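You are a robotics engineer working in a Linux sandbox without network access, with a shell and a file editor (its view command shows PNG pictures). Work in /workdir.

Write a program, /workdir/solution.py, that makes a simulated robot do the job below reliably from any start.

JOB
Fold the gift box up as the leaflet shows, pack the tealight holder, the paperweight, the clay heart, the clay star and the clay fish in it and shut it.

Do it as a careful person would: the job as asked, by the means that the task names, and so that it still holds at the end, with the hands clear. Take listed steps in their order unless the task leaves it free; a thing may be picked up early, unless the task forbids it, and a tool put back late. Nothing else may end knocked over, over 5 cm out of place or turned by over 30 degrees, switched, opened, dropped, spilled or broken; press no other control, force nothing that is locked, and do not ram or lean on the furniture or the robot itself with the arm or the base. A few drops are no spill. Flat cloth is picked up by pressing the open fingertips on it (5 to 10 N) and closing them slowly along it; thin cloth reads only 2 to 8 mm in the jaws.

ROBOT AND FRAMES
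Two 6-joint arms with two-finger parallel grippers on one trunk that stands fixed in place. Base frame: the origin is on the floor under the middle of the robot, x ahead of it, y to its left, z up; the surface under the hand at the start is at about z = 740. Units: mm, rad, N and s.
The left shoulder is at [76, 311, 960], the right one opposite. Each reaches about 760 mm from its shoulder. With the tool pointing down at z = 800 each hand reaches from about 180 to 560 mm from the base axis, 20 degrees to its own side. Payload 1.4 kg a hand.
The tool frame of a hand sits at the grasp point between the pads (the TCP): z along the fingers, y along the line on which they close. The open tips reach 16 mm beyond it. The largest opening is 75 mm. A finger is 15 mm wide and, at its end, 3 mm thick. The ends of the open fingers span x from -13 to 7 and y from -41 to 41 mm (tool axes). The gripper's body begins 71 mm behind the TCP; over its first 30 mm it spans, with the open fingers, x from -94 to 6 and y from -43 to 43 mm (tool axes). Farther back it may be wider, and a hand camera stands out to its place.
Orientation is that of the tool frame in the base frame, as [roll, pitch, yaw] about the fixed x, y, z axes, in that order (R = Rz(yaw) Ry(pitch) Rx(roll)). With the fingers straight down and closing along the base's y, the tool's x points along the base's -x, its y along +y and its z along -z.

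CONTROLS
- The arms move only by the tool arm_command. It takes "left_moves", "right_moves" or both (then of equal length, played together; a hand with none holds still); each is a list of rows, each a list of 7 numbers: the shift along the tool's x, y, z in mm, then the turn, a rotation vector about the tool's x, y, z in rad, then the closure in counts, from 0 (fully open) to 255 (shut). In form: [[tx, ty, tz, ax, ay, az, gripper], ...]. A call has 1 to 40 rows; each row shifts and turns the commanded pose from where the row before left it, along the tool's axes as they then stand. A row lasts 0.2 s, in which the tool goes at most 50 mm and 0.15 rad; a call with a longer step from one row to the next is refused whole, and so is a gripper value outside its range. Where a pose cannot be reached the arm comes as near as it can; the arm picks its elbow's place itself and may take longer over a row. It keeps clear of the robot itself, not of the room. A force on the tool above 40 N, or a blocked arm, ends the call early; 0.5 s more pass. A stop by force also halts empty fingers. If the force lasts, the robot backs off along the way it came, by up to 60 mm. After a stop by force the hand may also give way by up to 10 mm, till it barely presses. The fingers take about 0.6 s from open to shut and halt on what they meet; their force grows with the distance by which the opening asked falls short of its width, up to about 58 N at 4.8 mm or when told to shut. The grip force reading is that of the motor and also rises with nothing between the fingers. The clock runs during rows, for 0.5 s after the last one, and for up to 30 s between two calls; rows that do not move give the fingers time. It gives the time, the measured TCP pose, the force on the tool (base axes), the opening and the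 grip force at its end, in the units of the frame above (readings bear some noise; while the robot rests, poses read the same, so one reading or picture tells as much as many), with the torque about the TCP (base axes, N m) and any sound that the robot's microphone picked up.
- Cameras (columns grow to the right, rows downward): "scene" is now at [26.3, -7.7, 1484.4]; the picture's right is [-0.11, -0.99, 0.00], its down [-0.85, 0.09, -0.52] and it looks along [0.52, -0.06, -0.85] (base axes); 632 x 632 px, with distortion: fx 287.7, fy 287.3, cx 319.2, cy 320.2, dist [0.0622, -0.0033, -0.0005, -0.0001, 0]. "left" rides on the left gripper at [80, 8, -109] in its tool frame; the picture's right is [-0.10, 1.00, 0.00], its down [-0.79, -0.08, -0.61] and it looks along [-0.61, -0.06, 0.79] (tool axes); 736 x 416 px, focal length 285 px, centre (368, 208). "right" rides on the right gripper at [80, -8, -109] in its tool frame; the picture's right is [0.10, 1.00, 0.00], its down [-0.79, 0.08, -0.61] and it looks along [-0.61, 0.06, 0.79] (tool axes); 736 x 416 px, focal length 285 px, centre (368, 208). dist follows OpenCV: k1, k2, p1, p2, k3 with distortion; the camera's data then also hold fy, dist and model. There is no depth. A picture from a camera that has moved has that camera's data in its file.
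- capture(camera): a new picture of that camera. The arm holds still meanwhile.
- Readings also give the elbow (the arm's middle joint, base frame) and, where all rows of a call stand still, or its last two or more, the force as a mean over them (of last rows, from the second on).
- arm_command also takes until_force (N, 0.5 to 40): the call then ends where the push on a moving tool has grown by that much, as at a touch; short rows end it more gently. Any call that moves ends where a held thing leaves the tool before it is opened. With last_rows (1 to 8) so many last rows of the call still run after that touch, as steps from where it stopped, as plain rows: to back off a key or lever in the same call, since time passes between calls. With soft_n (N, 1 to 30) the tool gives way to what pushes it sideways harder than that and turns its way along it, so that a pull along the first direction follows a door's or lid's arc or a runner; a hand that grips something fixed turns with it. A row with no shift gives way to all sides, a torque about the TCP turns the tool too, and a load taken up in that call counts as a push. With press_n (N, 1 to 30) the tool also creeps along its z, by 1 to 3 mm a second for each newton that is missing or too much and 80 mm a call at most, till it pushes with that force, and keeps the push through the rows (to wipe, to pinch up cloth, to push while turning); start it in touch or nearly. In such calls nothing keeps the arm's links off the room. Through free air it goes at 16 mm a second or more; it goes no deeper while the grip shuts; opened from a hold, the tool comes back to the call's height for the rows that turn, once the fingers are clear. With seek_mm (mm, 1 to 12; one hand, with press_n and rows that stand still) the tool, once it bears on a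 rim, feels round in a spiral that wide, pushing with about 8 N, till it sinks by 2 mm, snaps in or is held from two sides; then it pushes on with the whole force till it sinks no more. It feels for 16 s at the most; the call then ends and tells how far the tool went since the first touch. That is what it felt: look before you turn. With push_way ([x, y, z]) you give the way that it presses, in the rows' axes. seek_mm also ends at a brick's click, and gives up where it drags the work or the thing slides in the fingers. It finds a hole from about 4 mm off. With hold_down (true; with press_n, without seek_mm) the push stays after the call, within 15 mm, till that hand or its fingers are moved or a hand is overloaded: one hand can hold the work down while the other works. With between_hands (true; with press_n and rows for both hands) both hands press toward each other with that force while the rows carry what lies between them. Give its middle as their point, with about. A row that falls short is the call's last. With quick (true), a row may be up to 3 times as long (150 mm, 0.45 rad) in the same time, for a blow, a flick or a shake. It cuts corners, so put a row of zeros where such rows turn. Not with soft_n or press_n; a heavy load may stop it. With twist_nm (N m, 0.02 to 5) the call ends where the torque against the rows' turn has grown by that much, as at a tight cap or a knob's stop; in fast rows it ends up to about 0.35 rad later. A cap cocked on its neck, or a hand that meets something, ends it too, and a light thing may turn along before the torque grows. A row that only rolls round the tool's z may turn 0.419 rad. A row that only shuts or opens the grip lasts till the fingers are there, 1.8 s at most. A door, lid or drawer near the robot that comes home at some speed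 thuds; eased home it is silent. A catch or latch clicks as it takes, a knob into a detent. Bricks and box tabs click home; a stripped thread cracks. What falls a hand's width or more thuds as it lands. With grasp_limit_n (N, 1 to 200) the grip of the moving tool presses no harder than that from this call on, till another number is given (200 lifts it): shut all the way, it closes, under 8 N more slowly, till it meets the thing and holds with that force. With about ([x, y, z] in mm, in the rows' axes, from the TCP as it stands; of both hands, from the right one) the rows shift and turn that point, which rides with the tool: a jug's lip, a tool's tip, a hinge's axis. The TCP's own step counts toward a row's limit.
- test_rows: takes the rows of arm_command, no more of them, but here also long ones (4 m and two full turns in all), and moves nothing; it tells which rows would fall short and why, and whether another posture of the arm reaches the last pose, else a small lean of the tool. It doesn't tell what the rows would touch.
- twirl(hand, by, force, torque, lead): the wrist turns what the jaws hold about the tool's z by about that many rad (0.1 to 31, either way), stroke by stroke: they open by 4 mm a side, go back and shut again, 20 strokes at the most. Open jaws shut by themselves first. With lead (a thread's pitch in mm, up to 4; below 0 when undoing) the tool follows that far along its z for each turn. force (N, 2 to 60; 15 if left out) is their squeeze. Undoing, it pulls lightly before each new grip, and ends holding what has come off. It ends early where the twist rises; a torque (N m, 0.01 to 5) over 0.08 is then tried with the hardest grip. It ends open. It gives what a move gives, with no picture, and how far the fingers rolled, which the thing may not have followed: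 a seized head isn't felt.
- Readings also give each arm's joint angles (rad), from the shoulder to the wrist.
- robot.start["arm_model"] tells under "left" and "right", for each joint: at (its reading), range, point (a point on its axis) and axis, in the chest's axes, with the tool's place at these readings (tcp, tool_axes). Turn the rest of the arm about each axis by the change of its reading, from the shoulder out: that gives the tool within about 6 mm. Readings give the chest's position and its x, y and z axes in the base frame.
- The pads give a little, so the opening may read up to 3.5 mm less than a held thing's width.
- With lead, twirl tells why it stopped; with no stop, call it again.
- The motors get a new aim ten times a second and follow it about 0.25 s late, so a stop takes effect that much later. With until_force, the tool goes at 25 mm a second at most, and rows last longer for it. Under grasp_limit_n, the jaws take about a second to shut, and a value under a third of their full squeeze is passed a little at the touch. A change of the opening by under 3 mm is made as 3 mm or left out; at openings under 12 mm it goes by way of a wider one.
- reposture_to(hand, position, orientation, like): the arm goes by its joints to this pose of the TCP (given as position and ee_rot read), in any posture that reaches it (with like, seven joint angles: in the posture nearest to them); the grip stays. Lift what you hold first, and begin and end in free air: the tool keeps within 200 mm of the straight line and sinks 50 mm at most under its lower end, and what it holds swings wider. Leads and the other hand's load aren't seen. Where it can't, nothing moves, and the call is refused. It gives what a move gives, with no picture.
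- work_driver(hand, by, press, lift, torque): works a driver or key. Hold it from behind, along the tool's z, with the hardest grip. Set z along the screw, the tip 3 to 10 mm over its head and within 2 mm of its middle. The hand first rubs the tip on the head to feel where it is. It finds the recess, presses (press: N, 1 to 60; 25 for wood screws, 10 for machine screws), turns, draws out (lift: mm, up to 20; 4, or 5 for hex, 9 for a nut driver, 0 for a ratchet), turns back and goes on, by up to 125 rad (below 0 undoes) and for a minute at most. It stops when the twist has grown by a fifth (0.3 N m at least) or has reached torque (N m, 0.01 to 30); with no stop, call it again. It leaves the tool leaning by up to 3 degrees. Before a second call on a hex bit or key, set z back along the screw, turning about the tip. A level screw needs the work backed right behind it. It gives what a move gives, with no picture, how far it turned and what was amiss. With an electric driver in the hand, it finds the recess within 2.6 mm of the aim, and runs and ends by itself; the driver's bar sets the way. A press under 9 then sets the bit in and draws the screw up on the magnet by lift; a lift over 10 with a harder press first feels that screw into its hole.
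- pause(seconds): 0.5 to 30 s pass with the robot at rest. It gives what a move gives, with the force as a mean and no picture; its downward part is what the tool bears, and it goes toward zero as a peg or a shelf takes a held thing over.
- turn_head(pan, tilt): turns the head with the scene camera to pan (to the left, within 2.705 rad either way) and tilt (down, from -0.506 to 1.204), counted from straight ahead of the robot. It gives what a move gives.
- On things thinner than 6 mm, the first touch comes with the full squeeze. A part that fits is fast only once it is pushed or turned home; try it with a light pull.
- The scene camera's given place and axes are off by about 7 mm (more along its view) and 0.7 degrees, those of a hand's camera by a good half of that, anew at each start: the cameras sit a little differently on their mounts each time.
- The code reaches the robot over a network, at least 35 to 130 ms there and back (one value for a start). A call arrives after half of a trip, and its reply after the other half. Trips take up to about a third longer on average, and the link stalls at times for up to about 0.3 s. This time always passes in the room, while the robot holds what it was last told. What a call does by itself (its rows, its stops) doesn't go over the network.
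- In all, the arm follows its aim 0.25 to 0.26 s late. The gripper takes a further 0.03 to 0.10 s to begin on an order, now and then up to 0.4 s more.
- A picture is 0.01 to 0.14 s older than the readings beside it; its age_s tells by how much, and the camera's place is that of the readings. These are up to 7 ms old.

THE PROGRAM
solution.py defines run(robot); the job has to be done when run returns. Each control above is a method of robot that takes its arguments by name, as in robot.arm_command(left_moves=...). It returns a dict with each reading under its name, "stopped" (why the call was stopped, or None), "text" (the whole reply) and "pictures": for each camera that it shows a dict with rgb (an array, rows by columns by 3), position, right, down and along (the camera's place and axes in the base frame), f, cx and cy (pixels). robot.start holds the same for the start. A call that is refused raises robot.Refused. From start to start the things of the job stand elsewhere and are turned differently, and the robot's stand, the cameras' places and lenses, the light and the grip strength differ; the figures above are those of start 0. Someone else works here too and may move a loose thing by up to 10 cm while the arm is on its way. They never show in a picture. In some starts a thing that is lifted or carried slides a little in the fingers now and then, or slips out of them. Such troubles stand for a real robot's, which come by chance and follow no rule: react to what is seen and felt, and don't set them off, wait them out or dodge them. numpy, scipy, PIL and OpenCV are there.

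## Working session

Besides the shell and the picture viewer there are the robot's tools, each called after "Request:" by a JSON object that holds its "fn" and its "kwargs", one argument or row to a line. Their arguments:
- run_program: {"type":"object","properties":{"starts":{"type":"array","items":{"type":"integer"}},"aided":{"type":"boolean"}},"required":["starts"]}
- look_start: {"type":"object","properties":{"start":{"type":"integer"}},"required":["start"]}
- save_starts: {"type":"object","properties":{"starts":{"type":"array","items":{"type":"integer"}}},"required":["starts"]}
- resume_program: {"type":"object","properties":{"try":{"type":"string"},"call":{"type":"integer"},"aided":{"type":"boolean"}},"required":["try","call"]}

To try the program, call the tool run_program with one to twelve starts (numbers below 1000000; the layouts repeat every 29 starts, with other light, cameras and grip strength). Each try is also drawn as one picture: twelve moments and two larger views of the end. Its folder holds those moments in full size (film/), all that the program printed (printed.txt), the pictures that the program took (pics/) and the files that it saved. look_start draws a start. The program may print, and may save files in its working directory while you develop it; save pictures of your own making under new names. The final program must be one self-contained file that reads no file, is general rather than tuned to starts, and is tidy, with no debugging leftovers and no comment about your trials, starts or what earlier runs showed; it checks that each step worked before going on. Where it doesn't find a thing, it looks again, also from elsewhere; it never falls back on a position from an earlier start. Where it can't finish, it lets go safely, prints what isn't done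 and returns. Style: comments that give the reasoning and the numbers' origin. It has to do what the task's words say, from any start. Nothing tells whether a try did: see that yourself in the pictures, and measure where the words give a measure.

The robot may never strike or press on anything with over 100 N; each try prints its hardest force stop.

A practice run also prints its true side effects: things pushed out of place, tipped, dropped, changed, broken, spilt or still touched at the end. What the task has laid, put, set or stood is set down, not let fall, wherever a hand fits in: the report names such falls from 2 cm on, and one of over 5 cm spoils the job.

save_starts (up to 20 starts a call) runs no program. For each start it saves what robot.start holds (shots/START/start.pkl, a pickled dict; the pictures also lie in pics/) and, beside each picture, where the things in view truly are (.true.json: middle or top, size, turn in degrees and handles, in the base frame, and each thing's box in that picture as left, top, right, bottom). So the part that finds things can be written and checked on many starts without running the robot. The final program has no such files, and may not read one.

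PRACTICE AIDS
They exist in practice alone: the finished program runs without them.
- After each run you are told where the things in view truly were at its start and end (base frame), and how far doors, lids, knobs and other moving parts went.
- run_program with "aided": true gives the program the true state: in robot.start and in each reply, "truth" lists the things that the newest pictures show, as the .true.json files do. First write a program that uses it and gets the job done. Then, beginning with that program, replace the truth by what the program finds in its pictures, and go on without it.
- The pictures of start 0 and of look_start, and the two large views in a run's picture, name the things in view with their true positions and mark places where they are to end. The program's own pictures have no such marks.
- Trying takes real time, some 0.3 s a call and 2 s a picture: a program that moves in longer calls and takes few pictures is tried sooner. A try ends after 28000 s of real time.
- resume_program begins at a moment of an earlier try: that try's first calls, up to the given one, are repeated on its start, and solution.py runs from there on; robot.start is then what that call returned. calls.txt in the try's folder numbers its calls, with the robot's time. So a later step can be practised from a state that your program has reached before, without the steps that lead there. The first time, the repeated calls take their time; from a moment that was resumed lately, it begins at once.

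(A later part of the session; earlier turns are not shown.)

```bash
cd /workdir; cat src/3station.py
```

```text
# ------------------------------------------------- moving about and looking

def tip_of(axes, toward, opening):
    """The lowest corner (tool axes) of the fingertip that lies toward that direction."""
    x = np.interp(axes[2, 0], [-.05, .05], [TIP_FRONT, TIP_BACK])
    return np.array([x, np.sign(axes[:, 1] @ toward) * opening / 2, TIP_Z])


def raised(aim, height):
    return Aim(frame(origin=height * UP) @ aim.pose, aim.opening)


def as_balls(points, radius):
    return np.c_[points, np.full(len(points), radius)]


# One way to do a step: the mm that it has to spare, how well it is liked, the arm, and its lists of Aims.
Plan = namedtuple("Plan", "margin score arm parts")


class Station(Rig):
    """Knows where the table, the box and the items are, and takes the hands among them."""

    def __init__(self, robot):
        super().__init__(robot)
        self.box, self.table, self.scene_camera = np.eye(4), None, None
        self.angles = dict.fromkeys(PANELS, 0.0)
        self.items, self.casts = {}, {}
        self.parked = set()

    def put(self, axes, place, opening=0.0, toward=(0, 0, 0), force=(0, 0, 0)):
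        """The Aim that has one fingertip at a place, pushing with a force (all in the box frame)."""
        tip, turned = axes @ tip_of(axes, np.array(toward, float), opening), self.box[:3, :3]
        return Aim(self.box @ frame(axes, place - tip), opening, np.r_[turned @ force, turned @ np.cross(tip, force)])

    def card_balls(self):
        points = rims(self.angles)
        return as_balls(carry(self.box, points[points[:, 2] > 8]), 2)

    def margin(self, arm, aims):
        """The mm by which Aims keep clear of the arm's limits, of the robot's front and of the leaflet."""
        least, joints = np.inf, None
        for aim in aims:
            joints, miss = arm.solve(aim.pose, joints, aim.push)
            if miss > .5:
                return -10 - miss
            least = min(least, arm.room(joints), arm.room(joints + arm.wind_up(joints, aim.push)[0]),
                        self.table.off_leaflet(arm.balls(joints, aim.opening)))
        return least

    def rate(self, arm, parts, dislike=0.0):
        """A Plan from lists of Aims. More than 20 mm to spare is no better than 20."""
        margin = self.margin(arm, [aim for part in parts for aim in part[:-1:3] + part[-1:]])
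        return Plan(margin, min(margin, 20) - dislike, arm, parts)

    def swept(self, arm, aims):
        balls, joints = [], None
        for aim in aims:
            joints = arm.solve(aim.pose, joints)[0]
            balls.append(arm.balls(joints, aim.opening))
        return np.vstack(balls)

    def route(self, arm, goal, loaded=False):
        """Rows to an Aim by way of the joints, which never meet a limit so. The shoulder lifts the hand
        and its load over the items (20 mm high) and over the card that stands."""
        self.parked.discard(arm)
        first, last, card = arm.aim_joints, arm.solve(goal.pose)[0], self.card_balls()
        path = np.linspace(first, last, int(np.abs(last - first).max() / .08) + 2)
        load = np.array([(x, y, 8) for x in (-22, 22) for y in (-18, 18)] if loaded else np.zeros((0, 3)))

        def lifted(joints, lift):
            return np.clip(joints + [0, -lift, 0, lift, 0, 0], *(arm.limits + [.03, -.03]).T)

        def clear(joints):
            balls = np.vstack([arm.balls(joints, max(goal.opening, arm.opening)), as_balls(carry(arm.true_pose(joints), load), 9)])
            return (balls[:, 2] - balls[:, 3]).min() > TABLE + 28 and apart(balls, card) > 15

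        def in_reach(joints):
            """Draws the hand back from the leaflet, or takes it out from the robot's front, by the elbow."""
            for _ in range(12):
                way = int(self.table is not None and self.table.off_leaflet(arm.balls(joints, OPEN)) < 8) - int(arm.room(joints) < 2.5)
                if way == 0:
                    break
                joints = np.clip(joints + way * np.array([0, -.03, .05, -.02, 0, 0]), *(arm.limits + [.03, -.03]).T)
            return joints

        path = [first] + [in_reach(joints) for joints in path[1:-1]] + [last]
        lifts = maximum_filter1d([next((lift for lift in np.arange(0, .7, .025) if clear(lifted(joints, lift))), .7)
                                  for joints in path], 5)
        poses = [arm.true_pose(lifted(joints, lift)) for joints, lift in zip(path, lifts)]
        return self.track(arm, [Aim(poses[0])] + [Aim(pose, goal.opening) for pose in poses[1:] + [goal.pose]], 25 if loaded else 35)

    def travel(self, arm, goal, loaded=False):
        """Takes a hand through free air to an Aim."""
        self.play({arm: self.route(arm, goal, loaded)}, carrying=loaded)
        note(self, "hover", arm, goal)  # DEV

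    def travel_together(self, goals, **options):
        """Takes the hands to their Aims. Where their ways come close, one sets off later."""
        routes = {arm: self.route(arm, goal) for arm, goal in goals.items()}
        if len(routes) == 2:
            first, second = ([self.swept(arm, [aim]) for aim in route] for arm, route in routes.items())
            room, rows = np.array([[apart(a, b) for b in second] for a in first]), np.arange(-60, 60)
            delay = max(range(-len(second), len(first)), key=lambda delay: -abs(delay) / 4 + min(
                25, room[np.clip(rows, 0, len(first) - 1), np.clip(rows - delay, 0, len(second) - 1)].min()))
            routes = {arm: route[:1] * wait + route for (arm, route), wait in zip(routes.items(), (-delay, delay))}
        self.play(routes, **options)

    @staticmethod
    def rest(arm):
        """Up and out to the side, clear of the box and of the scene camera's view."""
        return frame(stance(180 + 30 * arm.side), [290, 500 * arm.side, TABLE + 200])

    def park(self, *arms):
        arms = [arm for arm in arms or self.arms.values() if arm not in self.parked]
        if arms:
            self.travel_together({arm: Aim(self.rest(arm), arm.opening) for arm in arms}, grasp_limit_n=200)
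            self.parked.update(arms)

    def let_go(self, arm):
        """Eases a push off, then lifts the hand."""
        self.move(arm, [raised(Aim(arm.aim), height) for height in (4, 34)], 14)

    def retreat(self):
        """After a trouble: the hands open a little, back out along their fingers and go to rest.
        There they are given their poses anew, since rows only tell changes."""
        for arm in self.arms.values():
            opening = min(OPEN, arm.gap + 16) if arm.squeeze > 2 and arm.opening > 0 or 1 < arm.gap > arm.opening + 1 else arm.opening
            back = Aim(arm.pose @ frame(origin=[0, 0, -12]), opening)
            for aims in [] if arm in self.parked else [[Aim(arm.pose, opening)] * 4 + [back], None]:
                try:
                    self.move(arm, aims, 12) if aims else self.park(arm)
                except Trouble as trouble:
                    print(f"While the {arm.name} hand backed out: {trouble}")
        for arm in self.arms.values():
            joints = arm.solve(self.rest(arm))[0]
            pose = arm.chain(joints)[0]
            try:
                self.take(self.robot.reposture_to(hand=arm.name, position=pose[:3, 3].tolist(), like=np.insert(joints, 2, 0).tolist(),
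                                                  orientation=Rotation.from_matrix(pose[:3, :3]).as_euler("xyz").tolist()))
            except self.robot.Refused as refusal:
                print(f"The {arm.name} hand cannot go to rest: {refusal}")
                continue
            arm.command, arm.aim, arm.aim_joints, arm.push = pose, self.rest(arm), joints, np.zeros(6)
            self.parked.add(arm)

    def survey(self):
        """Finds the flat blank. The head then stays as it is, so the scene camera's pose stays known."""
        self.park()
        for pan, tilt in ((0, 1.0), (0, .85), (.25, 1.0), (-.25, 1.0)):
            self.take(self.robot.turn_head(pan=pan, tilt=tilt))
            view = View(self.picture("scene"))
            found = find_blank(view)
            if found:
                self.box, self.scene_camera = found
                self.casts["scene"] = np.median(table_tints(view, inv(self.box) @ self.scene_camera), 0)
                view = View(view.picture, self.scene_camera, self.casts["scene"])
                self.table = Table(view, self.box)
                self.spot_items(view)
                return
        raise Trouble("the flat blank is not in sight")

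    def view(self, arm=None):
        """A new picture from a hand's camera, or from the scene camera."""
        name, camera = (arm.name, arm.pose @ arm.mount) if arm else ("scene", self.scene_camera)
        return View(self.picture(name), camera, self.casts[name])

    def on_floor(self, point):
        return np.all(np.abs(carry(inv(self.box), point)[:2]) < [SIDE_X, WALL_Y])

    def find(self, view, name, near=None):
        """An item on the table or on the box's floor; with `near`, within 130 mm of that place."""
        def allowed(middle):
            return self.table.inside(middle) > -15 and self.table.off_leaflet(as_balls([middle], 0)) > -15 \
                and (near is None or norm((middle - near)[:2]) < 130)

        item = find_item(view, name, allowed)
        x, y, _ = carry(inv(self.box), item.middle) if item else (999, 0, 0)
        return find_item(view, name, allowed, TABLE + CARD) if abs(x) < SIDE_X and LID_END < y < WALL_Y else item

    def spot_items(self, view):
        self.items = {name: item for name in ITEMS if (item := self.find(view, name))}

    def look(self, guesses=({},)):
        """Parks the hands and finds the box, the folds that the guesses name, and the items."""
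        self.park()
        view = self.view()
        for _ in range(3):
            before, tracker = self.box, Tracker(view, self.box)
            self.box, angles = tracker.fit(self.box, self.angles, guesses)
            if norm((self.box - before)[:3, 3]) < 30:
                break
        self.angles = angles
        self.spot_items(view)
        seen(self, list(guesses[0]), tracker.misfit(self.box, angles))  # DEV

    def box_moved(self):
        """Someone may have moved the box while the hands were on their way."""
        misfit = Tracker(self.view(), self.box).misfit(self.box, self.angles)
        if misfit > .02: log("   misfit", round(misfit, 3))  # DEV
        return misfit > .07

    def check_box(self):
        if self.box_moved():
            raise Trouble("the box is no longer where it was")

    def viewpoints(self, arm):
        """Poses over the blank that differ as much as they can in the joints, in the order of a short tour."""
        s, poses, joints = arm.side, [], []
        for facing in np.arange(180 - 120, 180 + 121, 30):
            for lean_x, lean_y in ((0, 0), (-25, 0), (0, 30 * s), (-20, 38 * s), (10, 15 * s), (-10, -15 * s)):
                for target, height in (((-30, 60 * s - 40), 110), ((30, 130 * s - 70), 90), ((20, -30), 140)):
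                    axes = self.box[:3, :3] @ stance(facing, lean_x, lean_y)
                    # The target lies a little beyond the fingertips in the picture.
                    sight, camera = axes @ [-.42, 0, .91], axes @ arm.given_mount[:3, 3]
                    spot = carry(self.box, [*target, 0])
                    pose = frame(axes, spot + sight * (height + camera[2]) / sight[2] - camera)
                    if sight[2] < -.6 and self.margin(arm, [Aim(pose, OPEN)]) > 22:
                        poses.append(pose)
                        joints.append(arm.solve(pose)[0])
        joints = np.array(joints) * [2, 2, 1.5, 1.5, 2, .8]
        chosen = [int(norm(joints - joints.mean(0), axis=1).argmin())]
        while len(chosen) < 10:
            chosen.append(int(norm(joints[:, None] - joints[chosen], axis=2).min(1).argmax()))
        tour = [chosen.pop(0)]
        while chosen:
            tour.append(chosen.pop(int(norm(joints[chosen] - joints[tour[-1]], axis=1).argmin())))
        return [poses[i] for i in tour]

    def calibrate(self, arm):
        """The readings are off by degrees, but the blank's outline tells the hand camera's true pose."""
        sightings, views, tints = [], [], []
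        for pose in self.viewpoints(arm):
            self.travel(arm, Aim(pose, OPEN))
            view = View(self.picture(arm.name))
            guess = inv(self.box) @ arm.pose @ arm.mount
            camera, weight, count, scatter = search_outline(view, guess, 9 if len(sightings) < 1 else 4.5)
            log(arm.name, count, round(scatter, 2), (camera[:3, 3] - guess[:3, 3]).round(1))  # DEV
            views.append(view)
            if count >= 70 and scatter < .35:
                sightings.append(Sighting(arm, self.box @ camera, weight))
                tints.extend(table_tints(view, camera))
                fit_arm(arm, sightings)
        misses = fit_arm(arm, sightings, views[0], finger_edges(views, arm.given_mount, OPEN))
        log(misses.round(1), np.degrees(arm.fix[:6]).round(1), arm.fix[6:9].round(1), arm.fix[12:15].round(1))  # DEV
        self.park(arm)
        if np.sum(misses < 3) < 5:
            raise Trouble(f"the {arm.name} hand's camera does not make out the blank")
        self.casts[arm.name] = np.median(tints, 0)
```

```bash
cd /workdir; cat src/5fold.py
```

```text
# ------------------------------------------------------------------ the folds

# A crease that has given takes about this moment (N mm) to fold on, and springs back to
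# six tenths of the angle at which it was held. So a wall that is to stand goes to 150 degrees.
MOMENT = 190.0
HOLD = 21.0          # N on the card; with the joints' friction, much more would read as an overload
MIDWAY = 10.0        # the y at which both hands reach their ears
FRONT = np.array([0, 1.0, 0])
LID = -LID_END - TOP_Y


def hold_for(name):
    """Where (best first) and with what force the other hand holds the card while a panel is pushed inward:
    in line with that push, lest the box spin, and a little against it."""
    out = PANELS[name].out
    spots = [(-out[0] * x, -195) for x in (20, 35, 50)] if "wing" in name \
        else [(-out[0] * x, y) for y in (-25, -55) for x in (25, 45, 65)] if "side" in name \
        else [(x, -160 if name == "flap" else -45) for x in (0, -30, 30)]
    return spots, HOLD * (.28 * out - UP)


def landing(aim):
    """Aims that touch down before they press; a hand that arrives with its full push would strike."""
    return [aim._replace(push=aim.push * newtons / norm(aim.push[:3])) for newtons in (0, 0, .7, 1.5, 3)] + [aim]


class Folder(Packer):
    def press_plan(self, arm, spots, force, others, poses=()):
        """A Plan to press the card down at one of the spots (best first) with the shut fingers, in the stance that
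        keeps farthest from the balls `others`; with `poses`, also when the box has slid to those."""
        things, best = self.obstacles(), Plan(-99, -99, arm, None)
        for (rank, spot), facing, (lean_x, lean_y) in product(enumerate(spots), (180, 150, 210, 120, 240), (
                (0, 10), (0, 25), (0, 35), (-18, 20), (18, 20), (-15, 33), (-30, 10))):
            aim = self.put(stance(facing, lean_x, lean_y * arm.side), np.r_[spot, CARD], force=force)
            aims = [aim] + [self.slid(aim, pose) for pose in poses]
            joints = arm.solve(aim.pose)[0]
            (lead, share), balls = arm.wind_up(joints, aim.push), arm.balls(joints, 0)
            # A wrist that is wound up far makes the fingertip wander, and takes from the push.
            dislike = 25 * np.abs(lead[3:]).sum() + 30 * (1 - share) + rank
            # The robot keeps its own arms apart by their aims, which lead the hands.
            margin = min(30, apart(balls, others), apart(arm.balls(joints + lead, 0), others), 3 * apart(balls, things),
                         3 * (balls[:, 2] - balls[:, 3] - TABLE + 10).min(), *(3 * self.table.inside(carry(a.pose, TIP)) - 20 for a in aims))
            if margin - dislike > best.score:
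                margin = min(margin, 2 * self.margin(arm, aims))
                best = max(best, Plan(margin, margin - dislike, arm, aim), key=lambda plan: plan.score)
        return best

    def slid(self, aim, pose):
        motion = pose @ inv(self.box)
        return Aim(motion @ aim.pose, aim.opening, (aim.push.reshape(2, 3) @ motion[:3, :3].T).ravel())

    def press(self, arm, aim):
        self.move(arm, landing(aim), 9)

    def slide(self, goal):
        """Slides the blank to a pose. The fingertips grip the card only a little better than the table does,
        so they turn it only when they press far apart: on its very ends, as long as those lie flat."""
        self.clear_table(goal)
        start, holds, others = self.box, {}, np.zeros((0, 4))
        for arm, end, flat, folded in ((self.right, "flap", -320, -235), (self.left, "top", 168, 30)):
            y = folded if end in self.pinched or self.angles[end] + self.angles[PANELS[end].parent] > 10 else flat
            margin, _, _, holds[arm] = self.press_plan(arm, [(x, y) for x in (0, -30, 30, 60)], -12 * UP, others, [goal])
            if margin < 2:
                raise Trouble(f"the {arm.name} hand has no room to slide the box")
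            others = self.swept(arm, [holds[arm]])
        self.travel_together({arm: raised(aim, 10) for arm, aim in holds.items()})
        self.check_box()
        self.play({arm: self.track(arm, landing(aim), 9) for arm, aim in holds.items()})
        ways = {arm: self.slid(aim, goal).pose[:3, 3] - aim.pose[:3, 3] for arm, aim in holds.items()}
        # The table's friction takes about 5 N of each hand.
        pulls = {arm: way * min(1 / 3, 5 / (norm(way) + 1e-9)) for arm, way in ways.items()}
        shares = np.linspace(0, 1, int(max(map(norm, ways.values())) / 7) + 3)
        self.play({arm: [pushing(self.slid(aim, between(start, goal, share)), pulls[arm]) for share in shares] for arm, aim in holds.items()})
        holds, self.box = {arm: self.slid(aim, goal) for arm, aim in holds.items()}, goal
        for _ in range(3):
            for arm in holds if _ == 2 else (): note(self, "slid", arm, holds[arm], pulls[arm])  # DEV
            pulls = {arm: arm.make_up(pulls[arm], aim, 8, np.diag([1, 1, 0])) for arm, aim in holds.items()}
            self.play({arm: self.track(arm, pushing(aim, pulls[arm]), 5) for arm, aim in holds.items()})
        self.play({arm: self.track(arm, Aim(arm.pose, 0, aim.push), 9) for arm, aim in holds.items()})
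        for arm in holds:
            self.let_go(arm)

    def choose(self, planner, spots=(), force=-HOLD * UP):
        """The planner's best Plan, and the Plan by which the other hand presses on one of the spots meanwhile."""
        plans = [max(planner(), key=lambda plan: plan.score - 100 * (plan.margin < 3))]
        if spots and plans[0].margin >= 3:
            _, _, arm, parts = plans[0]
            plans.append(self.press_plan(self.left if arm is self.right else self.right, spots, force, self.swept(arm, sum(parts, []))))
        return min(plan.margin for plan in plans), plans

    def place_for(self, places, *task):
        """The first of the places (x, y) at which a task has 11 mm to spare, or else the best; and its margin."""
        here, options = self.box, [(-99, 0, self.box)]
        for x, y in places:
            self.box = on_table(x, y, 0)
            if self.table.inside([x, y]) > 45 and self.table.off_leaflet(as_balls(carry(self.box, rims(self.angles)), 0)) > 3:
                options.append((self.choose(*task)[0], -len(options), self.box))
                if options[-1][0] >= 11:
                    break
        self.box = here
        return max(options)[::-2]

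    def centre(self):
        """Slides the blank square and midway between the arms. It lies as near as its near side allows,
        because its far side is at the end of their reach."""
        goal = self.place_for([(x, MIDWAY) for x in range(367, 500, 5)], lambda: self.pinch_plans("near side"))[0]
        for _ in range(3):
            if np.abs(carry(inv(goal) @ self.box, OUTLINE) - OUTLINE).max() < 10:
                return
            self.attempt(lambda: self.slide(goal))

    def begin(self, *task):
        """Brings the working hand to the start of a task, and has the other hand hold the card down.
        Where the hands have little room, the box is first slid to a better place."""
        for slides in range(4):
            self.clear_table()
            margin, (plan, *holds) = self.choose(*task)
            log("  plan", plan.arm.name, round(plan.margin, 1), round(plan.score, 1), plan.parts[0][0].pose[:3, 2], *[(round(h.margin), h.parts and carry(inv(self.box) @ h.parts.pose, TIP)) for h in holds])  # DEV
            if margin >= (7 if slides < 2 else 3) or slides == 3:
                break
            goal, better = self.place_for([(self.box[0, 3] + way * dx, MIDWAY + dy) for dy in (0, -35, 35)
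                                           for dx in (0, 12, 24, 36, 50, 65, 80) for way in (-1, 1)][1:], *task)
            if better < max(3, margin + 3):
                break
            self.attempt(lambda: self.slide(goal))
        if margin < 3:
            raise Trouble("the hands have no room for the next fold")
        self.travel_together({plan.arm: plan.parts[0][0], **{hold.arm: raised(hold.parts, 10) for hold in holds}})
        self.check_box()
        for hold in holds:
            self.press(hold.arm, hold.parts)
            note(self, "hold", hold.arm, hold.parts, hold.arm.force)  # DEV
        return plan.arm, self.left if plan.arm is self.right else self.right, plan.parts

    # A flat panel offers nothing to get under. One fingertip slides along the table up to its edge, the other
    # comes down inside its crease, and the hand nips and tips over that one. This leaves the edge some mm up.

    def pinch_plans(self, name, dip=7):
        """`dip` is how many degrees the hand first tips toward the nipping finger; the card's thickness makes 3."""
        hinge, out = PANELS[name].hinge * [1, 1, 0], PANELS[name].out
        spindle, inset = np.cross(out, UP), 9
        # The wall top and the inner wall are pinched together, at the tab; they share the bend, so they tip farther.
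        nip, top = (58 + inset, 26) if name == "top" else (length_of(name) + inset, 20)
        if "side" in name:
            arm, stances = self.left, [(along, stance(90, 0, lean), (abs(lean - 10) + along / 4) / 4) for lean, along in (
                (10, 20), (0, 45), (10, 45), (20, 65), (30, 65), (-15, 45), (-25, 45))]
        elif "wing" in name:
            arm, stances = self.right, [(0, stance(270, 0, lean), abs(lean + 10) / 4) for lean in (-10, 0, -20, 15)]
        else:
            arm = self.left if name == "top" else self.right
            stances = [(-46 * (name == "top"), stance(180, lean), abs(lean) / 4) for lean in (0, -12, 12)]
        for along, axes, dislike in stances:
            anchor = hinge + along * np.abs(spindle) - inset * out + CARD * UP

            def aim(tilt, press, push, opening=nip, off=0):
                """The arm pushes inward, as the standing finger alone would not hold against the nip."""
                tipped = turn(np.radians(tilt) * spindle) @ axes
                if tilt < -3:
                    return self.put(tipped, anchor + (nip + off) * out - CARD * UP, nip, out, -press * UP - push * out)
                return self.put(tipped, anchor, nip, -out, -press * UP - push * out)._replace(opening=opening)

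            plan = self.rate(arm, [
                [raised(aim(-dip, 0, 0, off=9), 14), aim(-dip, 0, 0, off=9), aim(-dip, 2, 0, off=9), aim(-dip, 2, 3), aim(-dip, 2, 8)],
                [aim(-2, 6, 8), aim(1, 15, 8)] + [aim(2, 15, 8, nip - 14)] * 5,
                [aim(tilt, 15, 8, nip - 14) for tilt in np.arange(3, top + 1, 1.5)],
                [aim(top, 15, 3, nip - 14), aim(top, 12, 0, OPEN), aim(top, 12, 0, OPEN), aim(top / 2, 4, 0, OPEN)]], dislike)
            # The standing finger needs the table under it.
            yield plan._replace(margin=min(plan.margin, self.table.inside(carry(self.box, anchor)) - 5))

    def pinch(self, name, dip):
        arm, holder, (meet, nip, tip, leave) = self.begin(lambda: self.pinch_plans(name, dip), *hold_for(name))
        self.move(arm, meet[1:], 5)
        note(self, "met", arm, meet[-1], tilt=True)  # DEV
        self.move(arm, nip[:2], 6)
        note(self, "stood", arm, nip[1], tilt=True)  # DEV
        self.play({arm: nip[2:]}, grasp_limit_n=9)
        note(self, "nip", arm, nip[-1], tilt=True)  # DEV
        self.play({arm: tip})
        note(self, "tipped", arm, tip[-1], tilt=True)  # DEV
        self.wait(4)
        note(self, "waited", arm, tip[-1], tilt=True)  # DEV
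        held = arm.gap > tip[-1].opening + 3
        self.move(arm, leave, 9)
        self.let_go(arm)
        self.let_go(holder)
        if not held:
            raise Trouble(f"the edge of the {name} slipped out of the pinch")
        self.pinched.add(name)

    def arc_plans(self, name, angle):
        """A finger's flat inner face gets under the raised edge and folds the panel over.
        The finger must not overhang the panel, or it would press the edge down."""
        panel, length = PANELS[name], length_of(name)
        out, rest = panel.out, max(self.angles[name], 8)
        if "side" in name:
            arm, hinge = self.left, panel.hinge + [0, 20, 0]
            stances = [(stance(90, outward * out[0], lean), abs(outward - 4) / 3 + abs(lean - 22) / 3)
                       for outward in (4, 0, 10) for lean in (22, 12, 30)]
        elif "wing" in name:
            arm, hinge = self.right, panel.hinge + [0, 15, 0]
            stances = [(stance(270, outward * out[0], lean), abs(outward - 4) / 2 + abs(lean + 28) / 3)
                       for outward in (4, 1) for lean in (-28, -18, -8)]
        else:
            arm, hinge = self.right, panel.hinge
            stances = [(stance(180, lean_x, -5), abs(lean_x) / 3) for lean_x in (0, -15, 12)]
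        for axes, dislike in stances:
            def aim(x, z, opening, push=(0, 0, 0)):
                return self.put(axes, hinge + x * out + z * UP, opening, out, push)

            lift, fold, radius = [aim(length + 7, 25, OPEN), aim(length + 7, 0, OPEN)], [], length - 13
            bite = min(length * np.sin(np.radians(rest)), 11)
            lift.append(aim(length * np.cos(np.radians(rest)), 0, OPEN, -3 * out))
            for a in np.radians(np.arange(rest, 42, 5)):
                lift.append(aim(length * np.cos(a), length * np.sin(a) - bite, OPEN, -7 * out))
            for a in np.arange(angle, max(44, rest), -3)[::-1]:
                c, s = np.cos(np.radians(a)), np.sin(np.radians(a))
                force, opening = np.interp(a, [50, 90, 150], [6, 5.5, 7]), np.interp(a, [40, 80], [OPEN, 34])
                if a < 90:
                    fold.append(aim(length * c + s, length * s - 14, opening, force * (.5 * c * UP - out)))
                else:
                    fold.append(aim(radius * c + s, radius * s - c, opening, force * (c * UP - s * out)))
            end = length * np.cos(np.radians(.55 * angle)) + 10
            yield self.rate(arm, [lift, fold, [aim(min(-12, end - 26), length - 8, 34), aim(end, length - 5, 34), aim(end, length + 25, 34)]], dislike)

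    def follow(self, arm, holder, aims, out):
        """Pushes a panel through close-set Aims. The aim keeps a little ahead of where the fingertip has got to,
        and the push grows or eases by how it keeps up. An aim far ahead would draw it down toward the crease."""
        def tip(pose, opening):
            return carry(pose, tip_of(pose[:3, :3], out, opening))

        across, held = np.outer(out, out) + np.outer(UP, UP), carry(holder.pose, TIP)
        tips, at, gain, aside, stuck = np.array([tip(aim.pose, aim.opening) for aim in aims]), 0, 1.0, np.zeros(3), 0
        while at < len(aims) - 2 and stuck < 6:
            ahead = min(at + 4, len(aims) - 1)
            # The holding finger tells how far the box has slid.
            slid = (carry(holder.pose, TIP) - held) @ out * out
            aim = Aim(frame(origin=slid) @ aims[ahead].pose, aims[ahead].opening, gain * aims[at + 1].push)
            self.move(arm, pushing(aim, aside), 8)
            misses = (tips + slid - tip(arm.pose, arm.gap)) @ across
            now = norm(misses, axis=1).argmin()
            log(f"    follow {len(aims) - 1 - now} gain {gain:.2f} miss {misses[now] @ self.box[:3, :3]} slid {slid @ out:.1f}", changes(self))  # DEV
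            gain = np.clip(gain + .05 * (ahead - now - 1), .5, 1.7)
            aside = np.clip(aside + .12 * misses[now], -2.5, 2.5)
            at, stuck = max(at, now), 0 if now > at else stuck + 1

    def arc(self, name, angle, dwell):
        arm, holder, (lift, fold, leave) = self.begin(lambda: self.arc_plans(name, angle), *hold_for(name))
        self.pinched.discard(name)
        self.move(arm, lift[1:], 10)
        self.follow(arm, holder, fold, self.box[:3, :3] @ PANELS[name].out)
        self.wait(dwell)
        note(self, "dwelt", arm, fold[-1])  # DEV
        self.move(arm, leave, 14)
        self.let_go(holder)

    def lift_edge(self, name):
        """Pinches a panel unless its edge is up."""
        loose = ("top", "inner") if name == "top" else (name,)
        for dip in (7, 9, 5, 7, 9, 5):
            if name in self.pinched or sum(self.angles[panel] for panel in loose) > 25:
                return
            self.attempt(lambda: self.pinch(name, dip))
        if name not in self.pinched:
            raise Trouble(f"the edge of the {name} does not come up")

    def achieve(self, goal, done, action, guesses, edge=None):
        """Repeats an action until the picture shows its goal."""
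        for attempt in range(5):
            if edge:
                self.lift_edge(edge)
            self.attempt(lambda: action(attempt), guesses)
            if done(attempt):
                return
        raise Trouble(f"could not {goal}")

    def fold_up(self, name, angle, enough):
        """Folds a side, a wing or the flap. A crease sets further the longer it is held."""
        self.achieve(f"fold the {name} up", lambda attempt: self.angles[name] > enough - 2 * attempt,
                     lambda attempt: self.arc(name, angle, (14 if "side" in name else 5) + 4 * attempt),
                     [{name: a} for a in range(0, 111, 5)], name)

    def ear_plans(self, arm, ear, angle):
        """The jaws take an ear flat and the hand rolls about its crease."""
        panel, rest, start = PANELS[ear], self.angles[PANELS[ear].parent], self.angles[ear]
        upright = panel_pose(ear, {ear: 0, panel.parent: 90})[:3, :3]
        for facing, lean in ((0, 22), (0, 10), (180, 0), (180, -15)):
            grip = stance(90 * panel.out[1] + facing, 0, lean * panel.out[1])

            def aim(a, opening, side=85, twist=None):
                axes = panel_pose(ear, {ear: a if twist is None else twist, panel.parent: 85})[:3, :3] @ upright.T @ grip
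                tip = carry(panel_pose(ear, {ear: a, panel.parent: side}), panel.hinge + 38 * panel.out + 2 * PANELS[panel.parent].out)
                return Aim(self.box @ frame(axes, tip - axes @ TIP), opening)

            # Coming in already turned ahead saves the wrist some of its roll.
            for ahead in (0, 15, 30):
                astride = aim(start, 50, rest, start + ahead)
                take = [raised(astride, 45), astride, aim(start, 25, (rest + 85) / 2, start + ahead), aim(start + ahead, 0)]
                roll = [aim(a, 0) for a in np.linspace(start + ahead, angle, 13)]
                leave = [aim(a, 0) for a in np.linspace(angle, 90, 4)] + [aim(88, 30), aim(88, 30, rest), raised(aim(88, 30, rest), 45)]
                yield self.rate(arm, [take, roll, leave], .15 * ahead)

    def fold_ear(self, ear):
        """An ear that stays out would stand edge-on against its wall as that rises."""
        front = "front" in ear

        def action(attempt):
            arm, holder, (take, roll, leave) = self.begin(
                lambda: self.ear_plans(self.left if front else self.right, ear, 148 + 4 * attempt if front else 162),
                [(0, -200), (0, -160)] if front else [(0, 112), (0, 70)])
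            self.move(arm, take[1:] + take[-1:] * 4, 12, grasp_limit_n=30)
            self.move(arm, roll, 10)
            self.wait(5 + 3 * attempt)
            note(self, "dwelt", arm, roll[-1])  # DEV
            self.move(arm, leave, 12)
            self.let_go(holder)

        side = PANELS[ear].parent
        self.achieve(f"fold the {ear} in", lambda attempt: self.angles[ear] > (68 if front else 76) - 2 * attempt, action,
                     [{ear: a, side: self.angles[side]} for a in range(-15, 111, 5)])

    # The double front wall: its top crease is folded over while the wall still lies flat, the wall is
    # hoisted by the inner wall that then stands, and one hand rolls both in until the tabs click.

    @staticmethod
    def inner_wall(angle, reach):
        return underside("inner", reach, -5, top=angle - min(angle / 2, 8), inner=min(angle / 2, 8))

    def prise_plans(self):
        """Of two creases so close together, one takes all the bend. A push along the card favours the inner one,
        so a slanting finger gets under the edge and lifts it squarely."""
        length, finger = length_of("inner"), about("x", -45)[:, 2]
        for lean_x in (0, -12, 12):
            def aim(place, push=(0, 0, 0)):
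                return self.put(stance(180, 0, 45) @ about("y", lean_x), place, 28, FRONT, push)

            foot, lift = np.array([-5, INNER_EDGE, 2]), []
            under = [aim(foot + 10 * FRONT + 35 * UP), aim(foot + 8 * FRONT), aim(foot + 8 * FRONT, -3 * UP),
                     aim(foot - 10 * FRONT, -2 * FRONT - 3 * UP), aim(foot - 12 * FRONT, -2 * FRONT)]
            for angle in (22, 30, 38, 46, 56, 66, 76):
                # The edge rides on the finger's face until the card is as steep as that.
                point, onward, inward = self.inner_wall(angle, length)
                lift.append(aim(point - 16 * (finger if angle < 45 else onward), MOMENT / 45 * min(1, (angle - 10) / 20) * inward))
            leave = [aim(self.inner_wall(angle, length - 16)[0]) for angle in (76, 55, 35)]
            yield self.rate(self.left, [under, lift, leave + [Aim(leave[-1].pose @ frame(origin=[0, 0, -35]), 28)]], abs(lean_x) / 3)

    def prise_top(self):
        arm, holder, (under, lift, leave) = self.begin(self.prise_plans, [(x, 108) for x in (-15, -5, -25)])
        self.pinched.discard("top")
        self.move(arm, under[1:], 10)
        note(self, "under", arm, under[-1])  # DEV
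        self.steer(arm, lift, 3, self.box[:3, 0])
        self.wait(3)
        self.move(arm, leave, 14)
        self.let_go(holder)

    def crease_plans(self):
        length, rest = length_of("inner"), self.angles["top"] + self.angles["inner"]
        for lean_x in (0, -15, 12):
            def aim(place, push=(0, 0, 0)):
                return self.put(stance(180, lean_x, 28), place + TIP_THICK * FRONT, force=push)

            fold, finger = [], about("x", -19)[:, 2]      # the finger's face is 9 degrees steeper than the hand
            for angle in np.linspace(min(rest, 50), 155, 9):
                point, onward, inward = self.inner_wall(angle, length)
                # While the card overhangs, a level push leaves the front wall lying.
                way = inward if angle > 90 else unit(inward - FRONT)
                fold.append(aim(point - 15 * (finger if angle < 71 else onward), MOMENT / (length - 15 * (angle > 71)) * np.clip((angle - rest) / 35, 0, 1) * way))
            behind = Aim(frame(origin=12 * self.box[:3, 1]) @ fold[0].pose, 0)
            leave = [aim(self.inner_wall(a, length - 15)[0]) for a in np.linspace(155, 70, 4)] + [aim(self.inner_wall(70, length + 25)[0] + 5 * FRONT)]
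            yield self.rate(self.left, [[raised(behind, 30), behind], fold, leave], abs(lean_x) / 3)

    def crease_top(self):
        arm, holder, (behind, fold, leave) = self.begin(self.crease_plans, *hold_for("top"))
        self.move(arm, behind[1], 12)
        self.steer(arm, fold, 3.5, self.box[:3, 0])
        self.wait(4)
        note(self, "dwelt", arm, fold[-1])  # DEV
        self.move(arm, leave, 14)
        self.let_go(holder)

    def hoist_plans(self):
        for lean_x in (0, -15, 12):
            def aim(front, slope, opening, push=0):
                pose = panel_pose("inner", {"front": front, "top": slope - front - 10, "inner": 10})
                axes = about("x", slope - 90) @ stance(180, lean_x)
                tip = carry(pose, [-6, INNER_EDGE - 24, CARD / 2])
                inward = self.box[:3, :3] @ underside("front", 0, front=front)[2]
                return Aim(self.box @ frame(axes, tip - axes @ TIP), opening, np.r_[push * inward, 0, 0, 0])

            take = [raised(aim(0, 90, 60), 40), aim(0, 90, 60), aim(0, 90, 30)] + [aim(0, 90, 0)] * 4
            hoist = [aim(a, 90 + .6 * a, 0, 3.5) for a in np.linspace(8, 46, 5)]
            drop = [aim(25, 115, 0), aim(25, 115, 40), aim(25, 115, 40), raised(aim(25, 115, 40), 40)]
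            yield self.rate(self.left, [take, hoist, drop], abs(lean_x) / 3)

    def hoist_front(self):
        arm, holder, (take, hoist, drop) = self.begin(self.hoist_plans, *hold_for("top"))
        self.move(arm, take[1:], 12, grasp_limit_n=30)
        self.move(arm, hoist, 8)
        self.wait(5)
        note(self, "dwelt", arm, hoist[-1])  # DEV
        self.move(arm, drop, 12)
        self.let_go(holder)

    def roll_plans(self):
        def aim(y, z, lean, opening, push=(0, 0, 0), press=0):
            """The outer fingertip at (y, z) pushes the wall; the inner one presses the inner wall down."""
            axes = stance(180, 0, lean)
            aim = self.put(axes, np.array([-6, y, z]), opening, FRONT, push)
            return aim._replace(push=aim.push + self.put(axes, 0, opening, -FRONT, -press * UP).push)

        rise = []
        for angle in (30, 45, 62, 76, 88):
            # The wall's edge first rides on the finger's face; from 62 degrees on the fingertip pushes.
            reach = 51 if angle < 62 else 35
            point, _, inward = underside("front", reach, front=angle)
            point = point - (angle < 62) * 16 * about("x", -28)[:, 2]
            rise.append(aim(point[1], point[2], 28, OPEN, np.interp(angle, [30, 55], [60, 170]) / reach * inward))
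        # The jaws close over the inner wall's end, come upright and go down; low down they snap the tabs home.
        roll = [aim(88, z, lean, opening, -push * FRONT, press) for z, lean, opening, push, press in (
            (36, 40, OPEN, 4, 0), (36, 40, 48, 4, 0), (36, 30, 48, 3.5, 1), (36, 21, 48, 2, 4), (36, 11, 44, 1, 5.5),
            (32, 2, 42, 1.5, 5), (25, 0, 38, 1, 7), (16, 0, 33, 1, 7), (6, 0, 33, 1, 6), (6, 0, 33, 2, 2))]
        snap = [aim(88, 6, 0, max(gap, 10), -2 * FRONT)._replace(opening=gap) for gap in (28, 24, 20, 16, 12, 8, 0) for _ in range(3)]
        leave = [Aim(snap[-1].pose, 35)] * 4 + [raised(Aim(snap[-1].pose, opening), height) for opening, height in ((35, 30), (60, 80))]
        yield self.rate(self.left, [[aim(165, 70, 28, OPEN), aim(148, 7, 28, OPEN)], rise, roll, snap, leave])

    def roll_front(self):
        arm, holder, (under, rise, roll, snap, leave) = self.begin(self.roll_plans, *hold_for("top"))
        self.move(arm, under[1:], 14)
        self.steer(arm, rise, 2.5, self.box[:3, 0])
        self.steer(arm, roll, 4, self.box[:3, 0], 5)
        self.move(arm, snap, 5)
        note(self, "snap", arm, snap[-1])  # DEV
        self.move(arm, leave, 12)
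        self.let_go(holder)

    def fold_front(self):
        def latched():
            return self.angles["front"] > 76 and self.angles["top"] + self.angles["inner"] > 135

        loose = [{"front": front, "top": top, "inner": inner} for front in (0, 12, 24, 36, 50, 62) for top in (0, 20, 35, 50, 65, 80, 95)
                 for inner in (10, 45)[:1 + (top > 60)]] + [{"front": 89.5, "top": 88, "inner": 91}]
        for _ in range(10):
            bent = self.angles["top"] + self.angles["inner"]
            if bent < 28:
                self.lift_edge("top")
            self.attempt(self.prise_top if bent < 28 else self.crease_top if bent < 70
                         else self.hoist_front if self.angles["front"] < 13 else self.roll_front, loose)
            if latched():
                # The tabs square the box up.
                self.angles.update({name: 89.6 for name in PANELS if "side" in name or "front" in name}, top=88, inner=91)
                return
        raise Trouble("the front wall's tabs do not click home")
```

```bash
cd /workdir; cat src/4pack.py src/7main.py src/dev.py
```

```text
# ------------------------------------------------------------------ the items

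# Places on the box's floor. They keep within 79 mm of the middle across, for the lid's wings,
# and leave a lane at the front for the finger that holds the box down.
SLOTS = {"clay fish": (0, -33), "tealight holder": (-51, -42), "paperweight": (50, -42),
         "clay heart": (-50, 30), "clay star": (50, 30)}
GRIP = 20.0          # N; the items weigh about 1 N


def width_of(item, facing):
    """The ends (mm from its middle) of what the pads meet of an item when the tool's x has that azimuth."""
    along, across = (item.footprint @ about("z", facing)[:2, :2]).T
    across = across[np.abs(along) < 9]
    return across.min() - 1, across.max() + 1


def fits(x, y, spare=0):
    """Whether points on the box's floor leave room for the lid's wings and flap, and for the back ears."""
    return np.abs(x).max() < 85 - spare and -78 + spare < y.min() and y.max() < 73 - spare


def item_balls(item):
    return as_balls(item.middle + np.c_[item.footprint[::9], np.full(len(item.footprint[::9]), 13)], 3)


class Packer(Station):
    def obstacles(self, name=None):
        return np.vstack([self.card_balls(), *(item_balls(item) for other, item in self.items.items() if other != name)])

    def grasps(self, name, arms):
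        """Plans to take an item, best first. The jaws hold surest where it is narrowest; the hand leans,
        about the line on which they close, only to reach far."""
        item, plans, obstacles = self.items[name], [], self.obstacles(name)
        ends = {facing: width_of(item, facing) for facing in range(0, 360, 12)}
        narrowest = min(b - a for a, b in ends.values())
        for arm in arms:
            for facing, (a, b) in ends.items():
                for lean in (0, -15, 18, 35, 48) if b - a < 64 else ():
                    axes = about("z", facing) @ stance(0, lean)
                    # The fingers reach 5 mm past the item's middle and keep 3 mm off what it lies on.
                    middle = item.middle + about("z", facing) @ [0, (a + b) / 2, 8.5 + abs(lean) / 16]
                    grasp = Aim(frame(axes, middle - axes @ [0, 0, TIP_Z - 5]), min(OPEN, b - a + 18))
                    joints, miss = arm.solve(grasp.pose)
                    if miss < .5:
                        balls = arm.balls(joints, grasp.opening)
                        margin = min(self.margin(arm, [grasp, raised(grasp, 50)]), apart(balls, obstacles) + 10)
                        dislike = .8 * max(0, b - a - narrowest - 2) + .2 * abs(lean) + abs(joints[5])
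                        plans.append(Plan(margin, min(margin, 18) - dislike, arm, (grasp, b - a)))
        return sorted((plan for plan in plans if plan.margin > 3), key=lambda plan: -plan.score)

    def placing(self, name, plan, place):
        """The best Aim that sets a held item down at a place, turned about the upright; or None."""
        item, arm, (grasp, width), obstacles = self.items[name], plan.arm, plan.parts, self.obstacles(name)
        roll, options = arm.solve(grasp.pose)[0][5], []
        for degrees in range(0, 360, 10):
            motion = frame(about("z", degrees), place) @ frame(origin=-item.middle)
            aim, body = Aim(motion @ grasp.pose, min(OPEN, width + 9)), item_balls(item)
            body[:, :3] = carry(motion, body[:, :3])
            x, y, _ = carry(inv(self.box), body[:, :3]).T
            # The fish has to lie along the box, as it is longer than its slot is wide.
            if apart(body, obstacles) < -3 or self.on_floor(place) and (not fits(x, y, 3) or name == "clay fish" and np.ptp(x) > 38):
                continue
            joints, miss = arm.solve(aim.pose)
            margin = miss < .5 and min(self.margin(arm, [aim, raised(aim, 60)]), apart(arm.balls(joints, aim.opening), obstacles) + 10)
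            if margin > 3:
                options.append((min(margin, 14) - abs(joints[5] - roll) - (name == "clay fish") * np.ptp(x) / 3, degrees, aim))
        return max(options)[2] if options else None

    def slots(self, name):
        """Places in the box: the item's own and, should that be taken, the free ones next to it."""
        others = self.obstacles(name)
        spots = sorted(product(range(-54, 55, 6), range(-42, 43, 6)), key=lambda spot: norm(np.subtract(spot, SLOTS[name])))
        places = [carry(self.box, [*spot, CARD]) for spot in [SLOTS[name]] + spots]
        reach = 13 if name == "clay fish" else np.sqrt(ITEMS[name][1] / np.pi)
        places = [place for place in places if apart(as_balls([place + 13 * UP], reach), others) > -1]
        return places[:1] + places[4:40:7]

    def free_places(self, name, arm, outline):
        """The best place on the table in easy reach, off the outline and off the other things."""
        others = np.array([item.middle for other, item in self.items.items() if other != name] + [np.zeros(3)])
        places = [np.array([x, y * arm.side, TABLE]) for x in range(270, 560, 15) for y in range(200, 580, 15)]
        places = [place for place in places if self.table.inside(place) > 50 and cdist([place], others).min() > 80
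                  and self.table.off_leaflet(as_balls([place], 0)) > 100
                  and cv2.pointPolygonTest(outline, tuple(place[:2]), True) < -75]
        return sorted(places, key=lambda place: norm(place[:2] - [380, 380 * arm.side]) + .3 * norm(place - self.items[name].middle))[:1]

    def plan_move(self, name, plans, outline, boxed):
        """One of the grasps and where it leads: into the box if that is asked and can be done, else to a free place."""
        good = [plan for plan in plans[:12] if plan.score > plans[0].score - 8]
        options = list(product(self.slots(name), good)) if boxed else []
        for place, plan in options + [(place, plan) for plan in plans[:14:2] for place in self.free_places(name, plan.arm, outline)]:
            aim = self.placing(name, plan, place)
            if aim:
                return plan, aim
        raise Trouble(f"there is no way to move the {name}")

    def rake(self, name):
        """Hooks an item that is too far away to be grasped by its far upper edge, and draws it toward the arm.
        A shut hand on its side can lean farther than an open one, and so reaches farther."""
        item, obstacles, plans = self.items[name], self.obstacles(name), []
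        arm = self.left if item.middle[1] > 0 else self.right
        outward = np.degrees(np.arctan2(*(item.middle - arm.points[0])[1::-1]))
        for swing, facing, lean, past in product((0, -20, 20), (90, 270), (50, 56, 62), (15, 9)):
            axes, back = about("z", outward + swing) @ stance(facing, -lean), -about("z", outward + swing)[:, 0]
            hook = item.middle + (width_of(item, outward + swing + 90)[0] - past) * back + (ITEMS[name][0] - 7) * UP
            aims = [Aim(frame(axes, hook + way * back - axes @ TIP), 0) for way in (0, 30, 60, 95)]
            pull = [pushing(aims[0], -1.5 * UP)] + [pushing(aim, 2 * back - 1.5 * UP) for aim in aims[1:]]
            plan = self.rate(arm, [[raised(aims[0], 40), aims[0]], pull], lean / 5 + abs(swing) / 5 - past / 2)
            room = apart(as_balls([item.middle + 13 * UP + way * back for way in (40, 60, 85)], 25), obstacles)
            plans.append(plan._replace(score=plan.score + min(0, room, apart(self.swept(arm, aims), obstacles))))
        margin, _, _, (near, pull) = max(plans, key=lambda plan: plan.score)
        log("  rake", name, item.middle, margin, near[0].pose[:3, 2])  # DEV
        if margin < 3:
            raise Trouble(f"the {name} is out of reach")
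        self.travel(arm, near[0])
        # The stretched arm is slow to arrive.
        self.move(arm, near[:1] * 8 + near[1:] * 5 + pull, 7)
        note(self, "raked", arm, pull[-1])  # DEV
        self.let_go(arm)

    def shift(self, name, outline, boxed=False):
        """Takes an item into the box, or off the outline. The hand's camera checks it from just above."""
        plans = self.grasps(name, self.arms.values())
        if not plans or plans[0].margin < 8 and norm((self.items[name].middle - plans[0].arm.points[0])[:2]) > 600:
            return self.rake(name)
        plan, place = self.plan_move(name, plans, outline, boxed)
        arm = plan.arm
        for attempt in range(5):
            hover = raised(plan.parts[0], 45)._replace(opening=OPEN)
            self.travel(arm, hover)
            before = self.items[name].middle
            item = self.find(self.view(arm), name, before)
            if item is None:
                raise Trouble(f"the {name} is no longer where it was")
            self.items[name] = item
            plan, place = self.plan_move(name, self.grasps(name, [arm]), outline, boxed)
            log("  item", name, arm.name, item.middle, (item.middle - before), round(len(item.footprint) * 2.25 / ITEMS[name][1], 2), round(plan.parts[1]), round(plan.margin), plan.parts[0].pose[:3, 2], true_item(self, name))  # DEV
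            way = inv(hover.pose) @ raised(plan.parts[0], 45).pose
            if norm(way[:3, 3]) < 15 and norm(turn_of(way)) < .5 or attempt > 1 and norm(item.middle - before) < 4:
                break
        grasp, width = plan.parts
        self.travel(arm, raised(grasp, 45))
        self.move(arm, [raised(grasp, 22), grasp], 9)
        self.play({arm: [grasp._replace(opening=0)] * 5}, grasp_limit_n=GRIP)
        log("  held", arm.gap, arm.squeeze, arm.miss(grasp))  # DEV
        if not width - 14 < arm.gap < width + 8:
            self.move(arm, [grasp] * 4 + [raised(grasp, 45)], 12)
            raise Trouble(f"the jaws did not get the {name}")
        try:
            self.move(arm, raised(grasp, 30)._replace(opening=0), 10, carrying=True)
            for _ in range(3):
                self.bring(arm, place)
                if not (boxed and self.box_moved()):
                    break
                self.travel(arm, Aim(self.rest(arm), 0), loaded=True)
                self.parked.add(arm)
                self.look()
                self.items[name] = item
                place = self.plan_move(name, [plan], self.outline(self.box), boxed)[1]
            self.set_down(arm, place)
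        except Trouble:
            # An item that is still held goes back to where it was, so that it does not fall.
            if arm.opening == 0 and arm.gap > 10:
                self.bring(arm, grasp)
                self.set_down(arm, grasp)
            raise

    def bring(self, arm, place):
        self.travel(arm, raised(place, 62 if self.on_floor(place.pose[:3, 3]) else 30)._replace(opening=0), loaded=True)
        if arm.gap < 10:
            raise Trouble("the item has slipped out of the jaws")

    def set_down(self, arm, place):
        """A light push makes sure that the item stands before the jaws open."""
        down, place = pushing(place._replace(opening=0), -2 * UP), place._replace(opening=min(OPEN, arm.gap + 11))
        self.move(arm, [raised(down, 20), down], 8, carrying=True)
        log("  down", arm.gap, arm.miss(place))  # DEV
        self.move(arm, [place] * 5 + [raised(place, 25), raised(place, 60)], 12)

    def search(self, name):
        """Looks for an item that the scene camera does not show, with the hands' cameras."""
        for arm in (self.right, self.left):
            for x, y in ((330, 440), (450, 420), (480, 200), (330, 180), (400, 0)):
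                aim = Aim(frame(stance(180, -15), [x, y * arm.side, TABLE + 170]), OPEN)
                if self.margin(arm, [aim]) > 3:
                    self.travel(arm, aim)
                    item = self.find(self.view(arm), name)
                    if item:
                        self.items[name] = item
                        return
            self.park(arm)
        raise Trouble(f"the {name} is not in sight")

    def outline(self, *poses):
        """The part of the table that the blank covers at these poses."""
        return cv2.convexHull(np.vstack([carry(pose, rims(self.angles))[:, :2] for pose in poses]).astype(np.float32))

    def clear_table(self, *poses):
        """Moves the items away that lie within a finger's room of the blank at these poses."""
        for _ in range(9):
            outline = self.outline(self.box, *poses)
            near = [name for name, item in self.items.items()
                    if cv2.pointPolygonTest(outline, tuple(item.middle[:2]), True) > -52 and not self.on_floor(item.middle)]
            if not near:
                return
            self.attempt(lambda: self.shift(near[0], outline))
        raise Trouble("the items could not be got out of the way")

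    def attempt(self, action, guesses=({},)):
        """Does something and looks at what came of it."""
        try:
            action()
            self.park()
        except Trouble as trouble:
            print(f"Trouble: {trouble}")
            log("TROUBLE", trouble)  # DEV
            self.retreat()
        self.look(guesses)

    def packed(self, name):
        return name in self.items and fits(*carry(inv(self.box), item_balls(self.items[name])[:, :3]).T[:2])

    def pack(self, name):
        def action():
            if name not in self.items:
                self.search(name)
            if not self.packed(name):
                self.shift(name, self.outline(self.box), boxed=True)

        for _ in range(6):
            if self.packed(name):
                return
            self.attempt(action)
        if not self.packed(name):
            raise Trouble(f"the {name} is not in the box")


def run(robot):
    job = Job(robot)
    steps = job.steps()
    for index, (name, step) in enumerate(steps):
        try:
            step()
        except (Trouble, robot.Refused) as trouble:
            job.retreat()
            print(f"Gave up: {trouble}. Not done: " + "; ".join(name for name, _ in steps[index:]) + ".")
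            return
    print("The box is folded, packed and shut.")


import pickle, glob, os, builtins, time, traceback
np.set_printoptions(precision=1, suppress=True, linewidth=170)
LOG = []
def log(*a):
    with open('out.txt', 'a') as f: builtins.print(*a, file=f)
LONG = {'right side': 'near side', 'left side': 'far side', 'right front ear': 'near front ear', 'left front ear': 'far front ear', 'right back ear': 'near back ear', 'left back ear': 'far back ear', 'front wall': 'front', 'wall top': 'top', 'inner wall': 'inner', 'back wall': 'back', 'lid': 'lid', 'lid flap': 'flap', 'right lid wing': 'near wing', 'left lid wing': 'far wing'}
def print(*a): pass
def ab(n): return ''.join(w[0] for w in n.split()) if ' ' in n else n
def th_of(reply): return {t['name']: t for t in reply.get('truth', [])}
def ang(reply): return {LONG[k[9:]]: t['now'] for k, t in th_of(reply).items() if 'now' in t}
def keep(j, camera, reply):
    j.shot = reply
    LOG.append((camera, dict(box=j.box, angles=dict(j.angles), cam=j.scene_camera, state={a.name: (a.pose @ a.mount) for a in j.arms.values()}), reply))
def true_box(j, reply):
    b = th_of(reply).get('gift box')
    if not b: return ''
    if not hasattr(j, 'off'): j.off = j.box[:2, 3] - b['centre'][:2]
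    return f"err {j.box[:2, 3] - j.off - b['centre'][:2]} {(np.degrees(yaw_of(j.box)) - b['yaw']) % 360 - 180:.1f}" + (f" tilt {b['tilt']}" if b['tilt'] else '')
def true_item(j, name):
    t = th_of(j.shot).get(name)
    return t and hasattr(j, 'off') and f"err {j.items[name].middle[:2] - j.off - t['centre'][:2]}"
def seen(j, loose, misfit):
    A = ang(j.shot)
    log(f" look {j.reply['time']:.0f} box {j.box[:2, 3]} {np.degrees(yaw_of(j.box)):.1f}", true_box(j, j.shot), f"fit {misfit:.3f}", *[f"{ab(n)}={j.angles[n]:.0f}({A.get(n, '')})" for n in loose], 'no:' + ','.join(n[-5:] for n in ITEMS if n not in j.items) if len(j.items) < 5 else '')
def changes(j):
    A = ang(j.reply); old = getattr(j, 'last_ang', {}); j.last_ang = {**old, **A}
    return ' '.join(f"{ab(n)}={v}" for n, v in A.items() if abs(v - old.get(n, 0)) > 1.5)
def note(j, what, arm, aim, extra=None, tilt=False):
    A = ang(j.reply); old = getattr(j, 'last_ang', {}); j.last_ang = {**old, **A}
    miss = arm.miss(aim) @ j.box[:3, :3]
    if what == 'hover' and norm(miss) < 6: return
    log(f"    {what} {arm.name[0]} miss {miss}", '' if extra is None else f"x {extra @ j.box[:3, :3]}", f"gap {arm.gap} {arm.squeeze}", f"tilt {np.degrees(turn_of(aim.pose[:3, :3] @ arm.pose[:3, :3].T)) @ j.box[:3, :3]}" if tilt else '', *[f"{ab(n)}={v}" for n, v in A.items() if abs(v - old.get(n, 0)) > 1.5], true_box(j, j.reply) if what in ('tuck', 'dwelt', 'met', 'pushed', 'snap') else '')
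class Counting:
    def __init__(s, robot): s.r = robot; s.n = 0; s.start = robot.start; s.Refused = robot.Refused
    def __getattr__(s, k):
        f = getattr(s.r, k)
        def g(*a, **kw):
            s.n += 1; return f(*a, **kw)
        return g
def mark(j, index):
    d = {k: v for k, v in j.__dict__.items() if k not in ('robot', 'reply', 'shot', 'left', 'right', 'arms', 'parked', 'table', 'items')}
    d.update(items={n: tuple(i) for n, i in j.items.items()}, arms={n: a.__dict__ for n, a in j.arms.items()}, parked=[a.name for a in j.parked], table=j.table and j.table.__dict__, calls=j.robot.n)
    pickle.dump(d, open(f'state_{index}.pkl', 'wb'))
def load(j, run, index):
    d = pickle.load(open(glob.glob(f'/workdir/runs/{run}*/state_{index}.pkl')[0], 'rb'))
    for n, a in d.pop('arms').items(): j.arms[n].__dict__.update(a)
    j.items = {n: Item(*i) for n, i in d.pop('items').items()}
    j.parked = {j.arms[n] for n in d.pop('parked')}; j.table = Table.__new__(Table); j.table.__dict__.update(d.pop('table')); j.table.__dict__.setdefault('leaflet', on_table(600, 143, 0)); j.table.__dict__.setdefault('half_width', 212); j.robot.n = d.pop('calls'); j.__dict__.update(d)
def run(robot):
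    j = Job(Counting(robot)); steps = j.steps(); t0 = time.time()
    if FROM: load(j, *FROM)
    try:
        for index, (name, step) in list(enumerate(steps))[FROM[1] if FROM else 0:UPTO]:
            mark(j, index); log(f"== {index} {name} (call {j.robot.n}, {j.reply['time']:.0f} s, real {time.time() - t0:.0f}, near {getattr(j, 'nearest', 0):.0f})"); j.nearest = 999
            step()
        mark(j, index + 1); log(f"== DONE call {j.robot.n} real {time.time() - t0:.0f}")
    except Exception as e:
        log('== FAILED', repr(e) if isinstance(e, Trouble) else traceback.format_exc()[-900:])
    pickle.dump(LOG, open('log.pkl', 'wb'))
```

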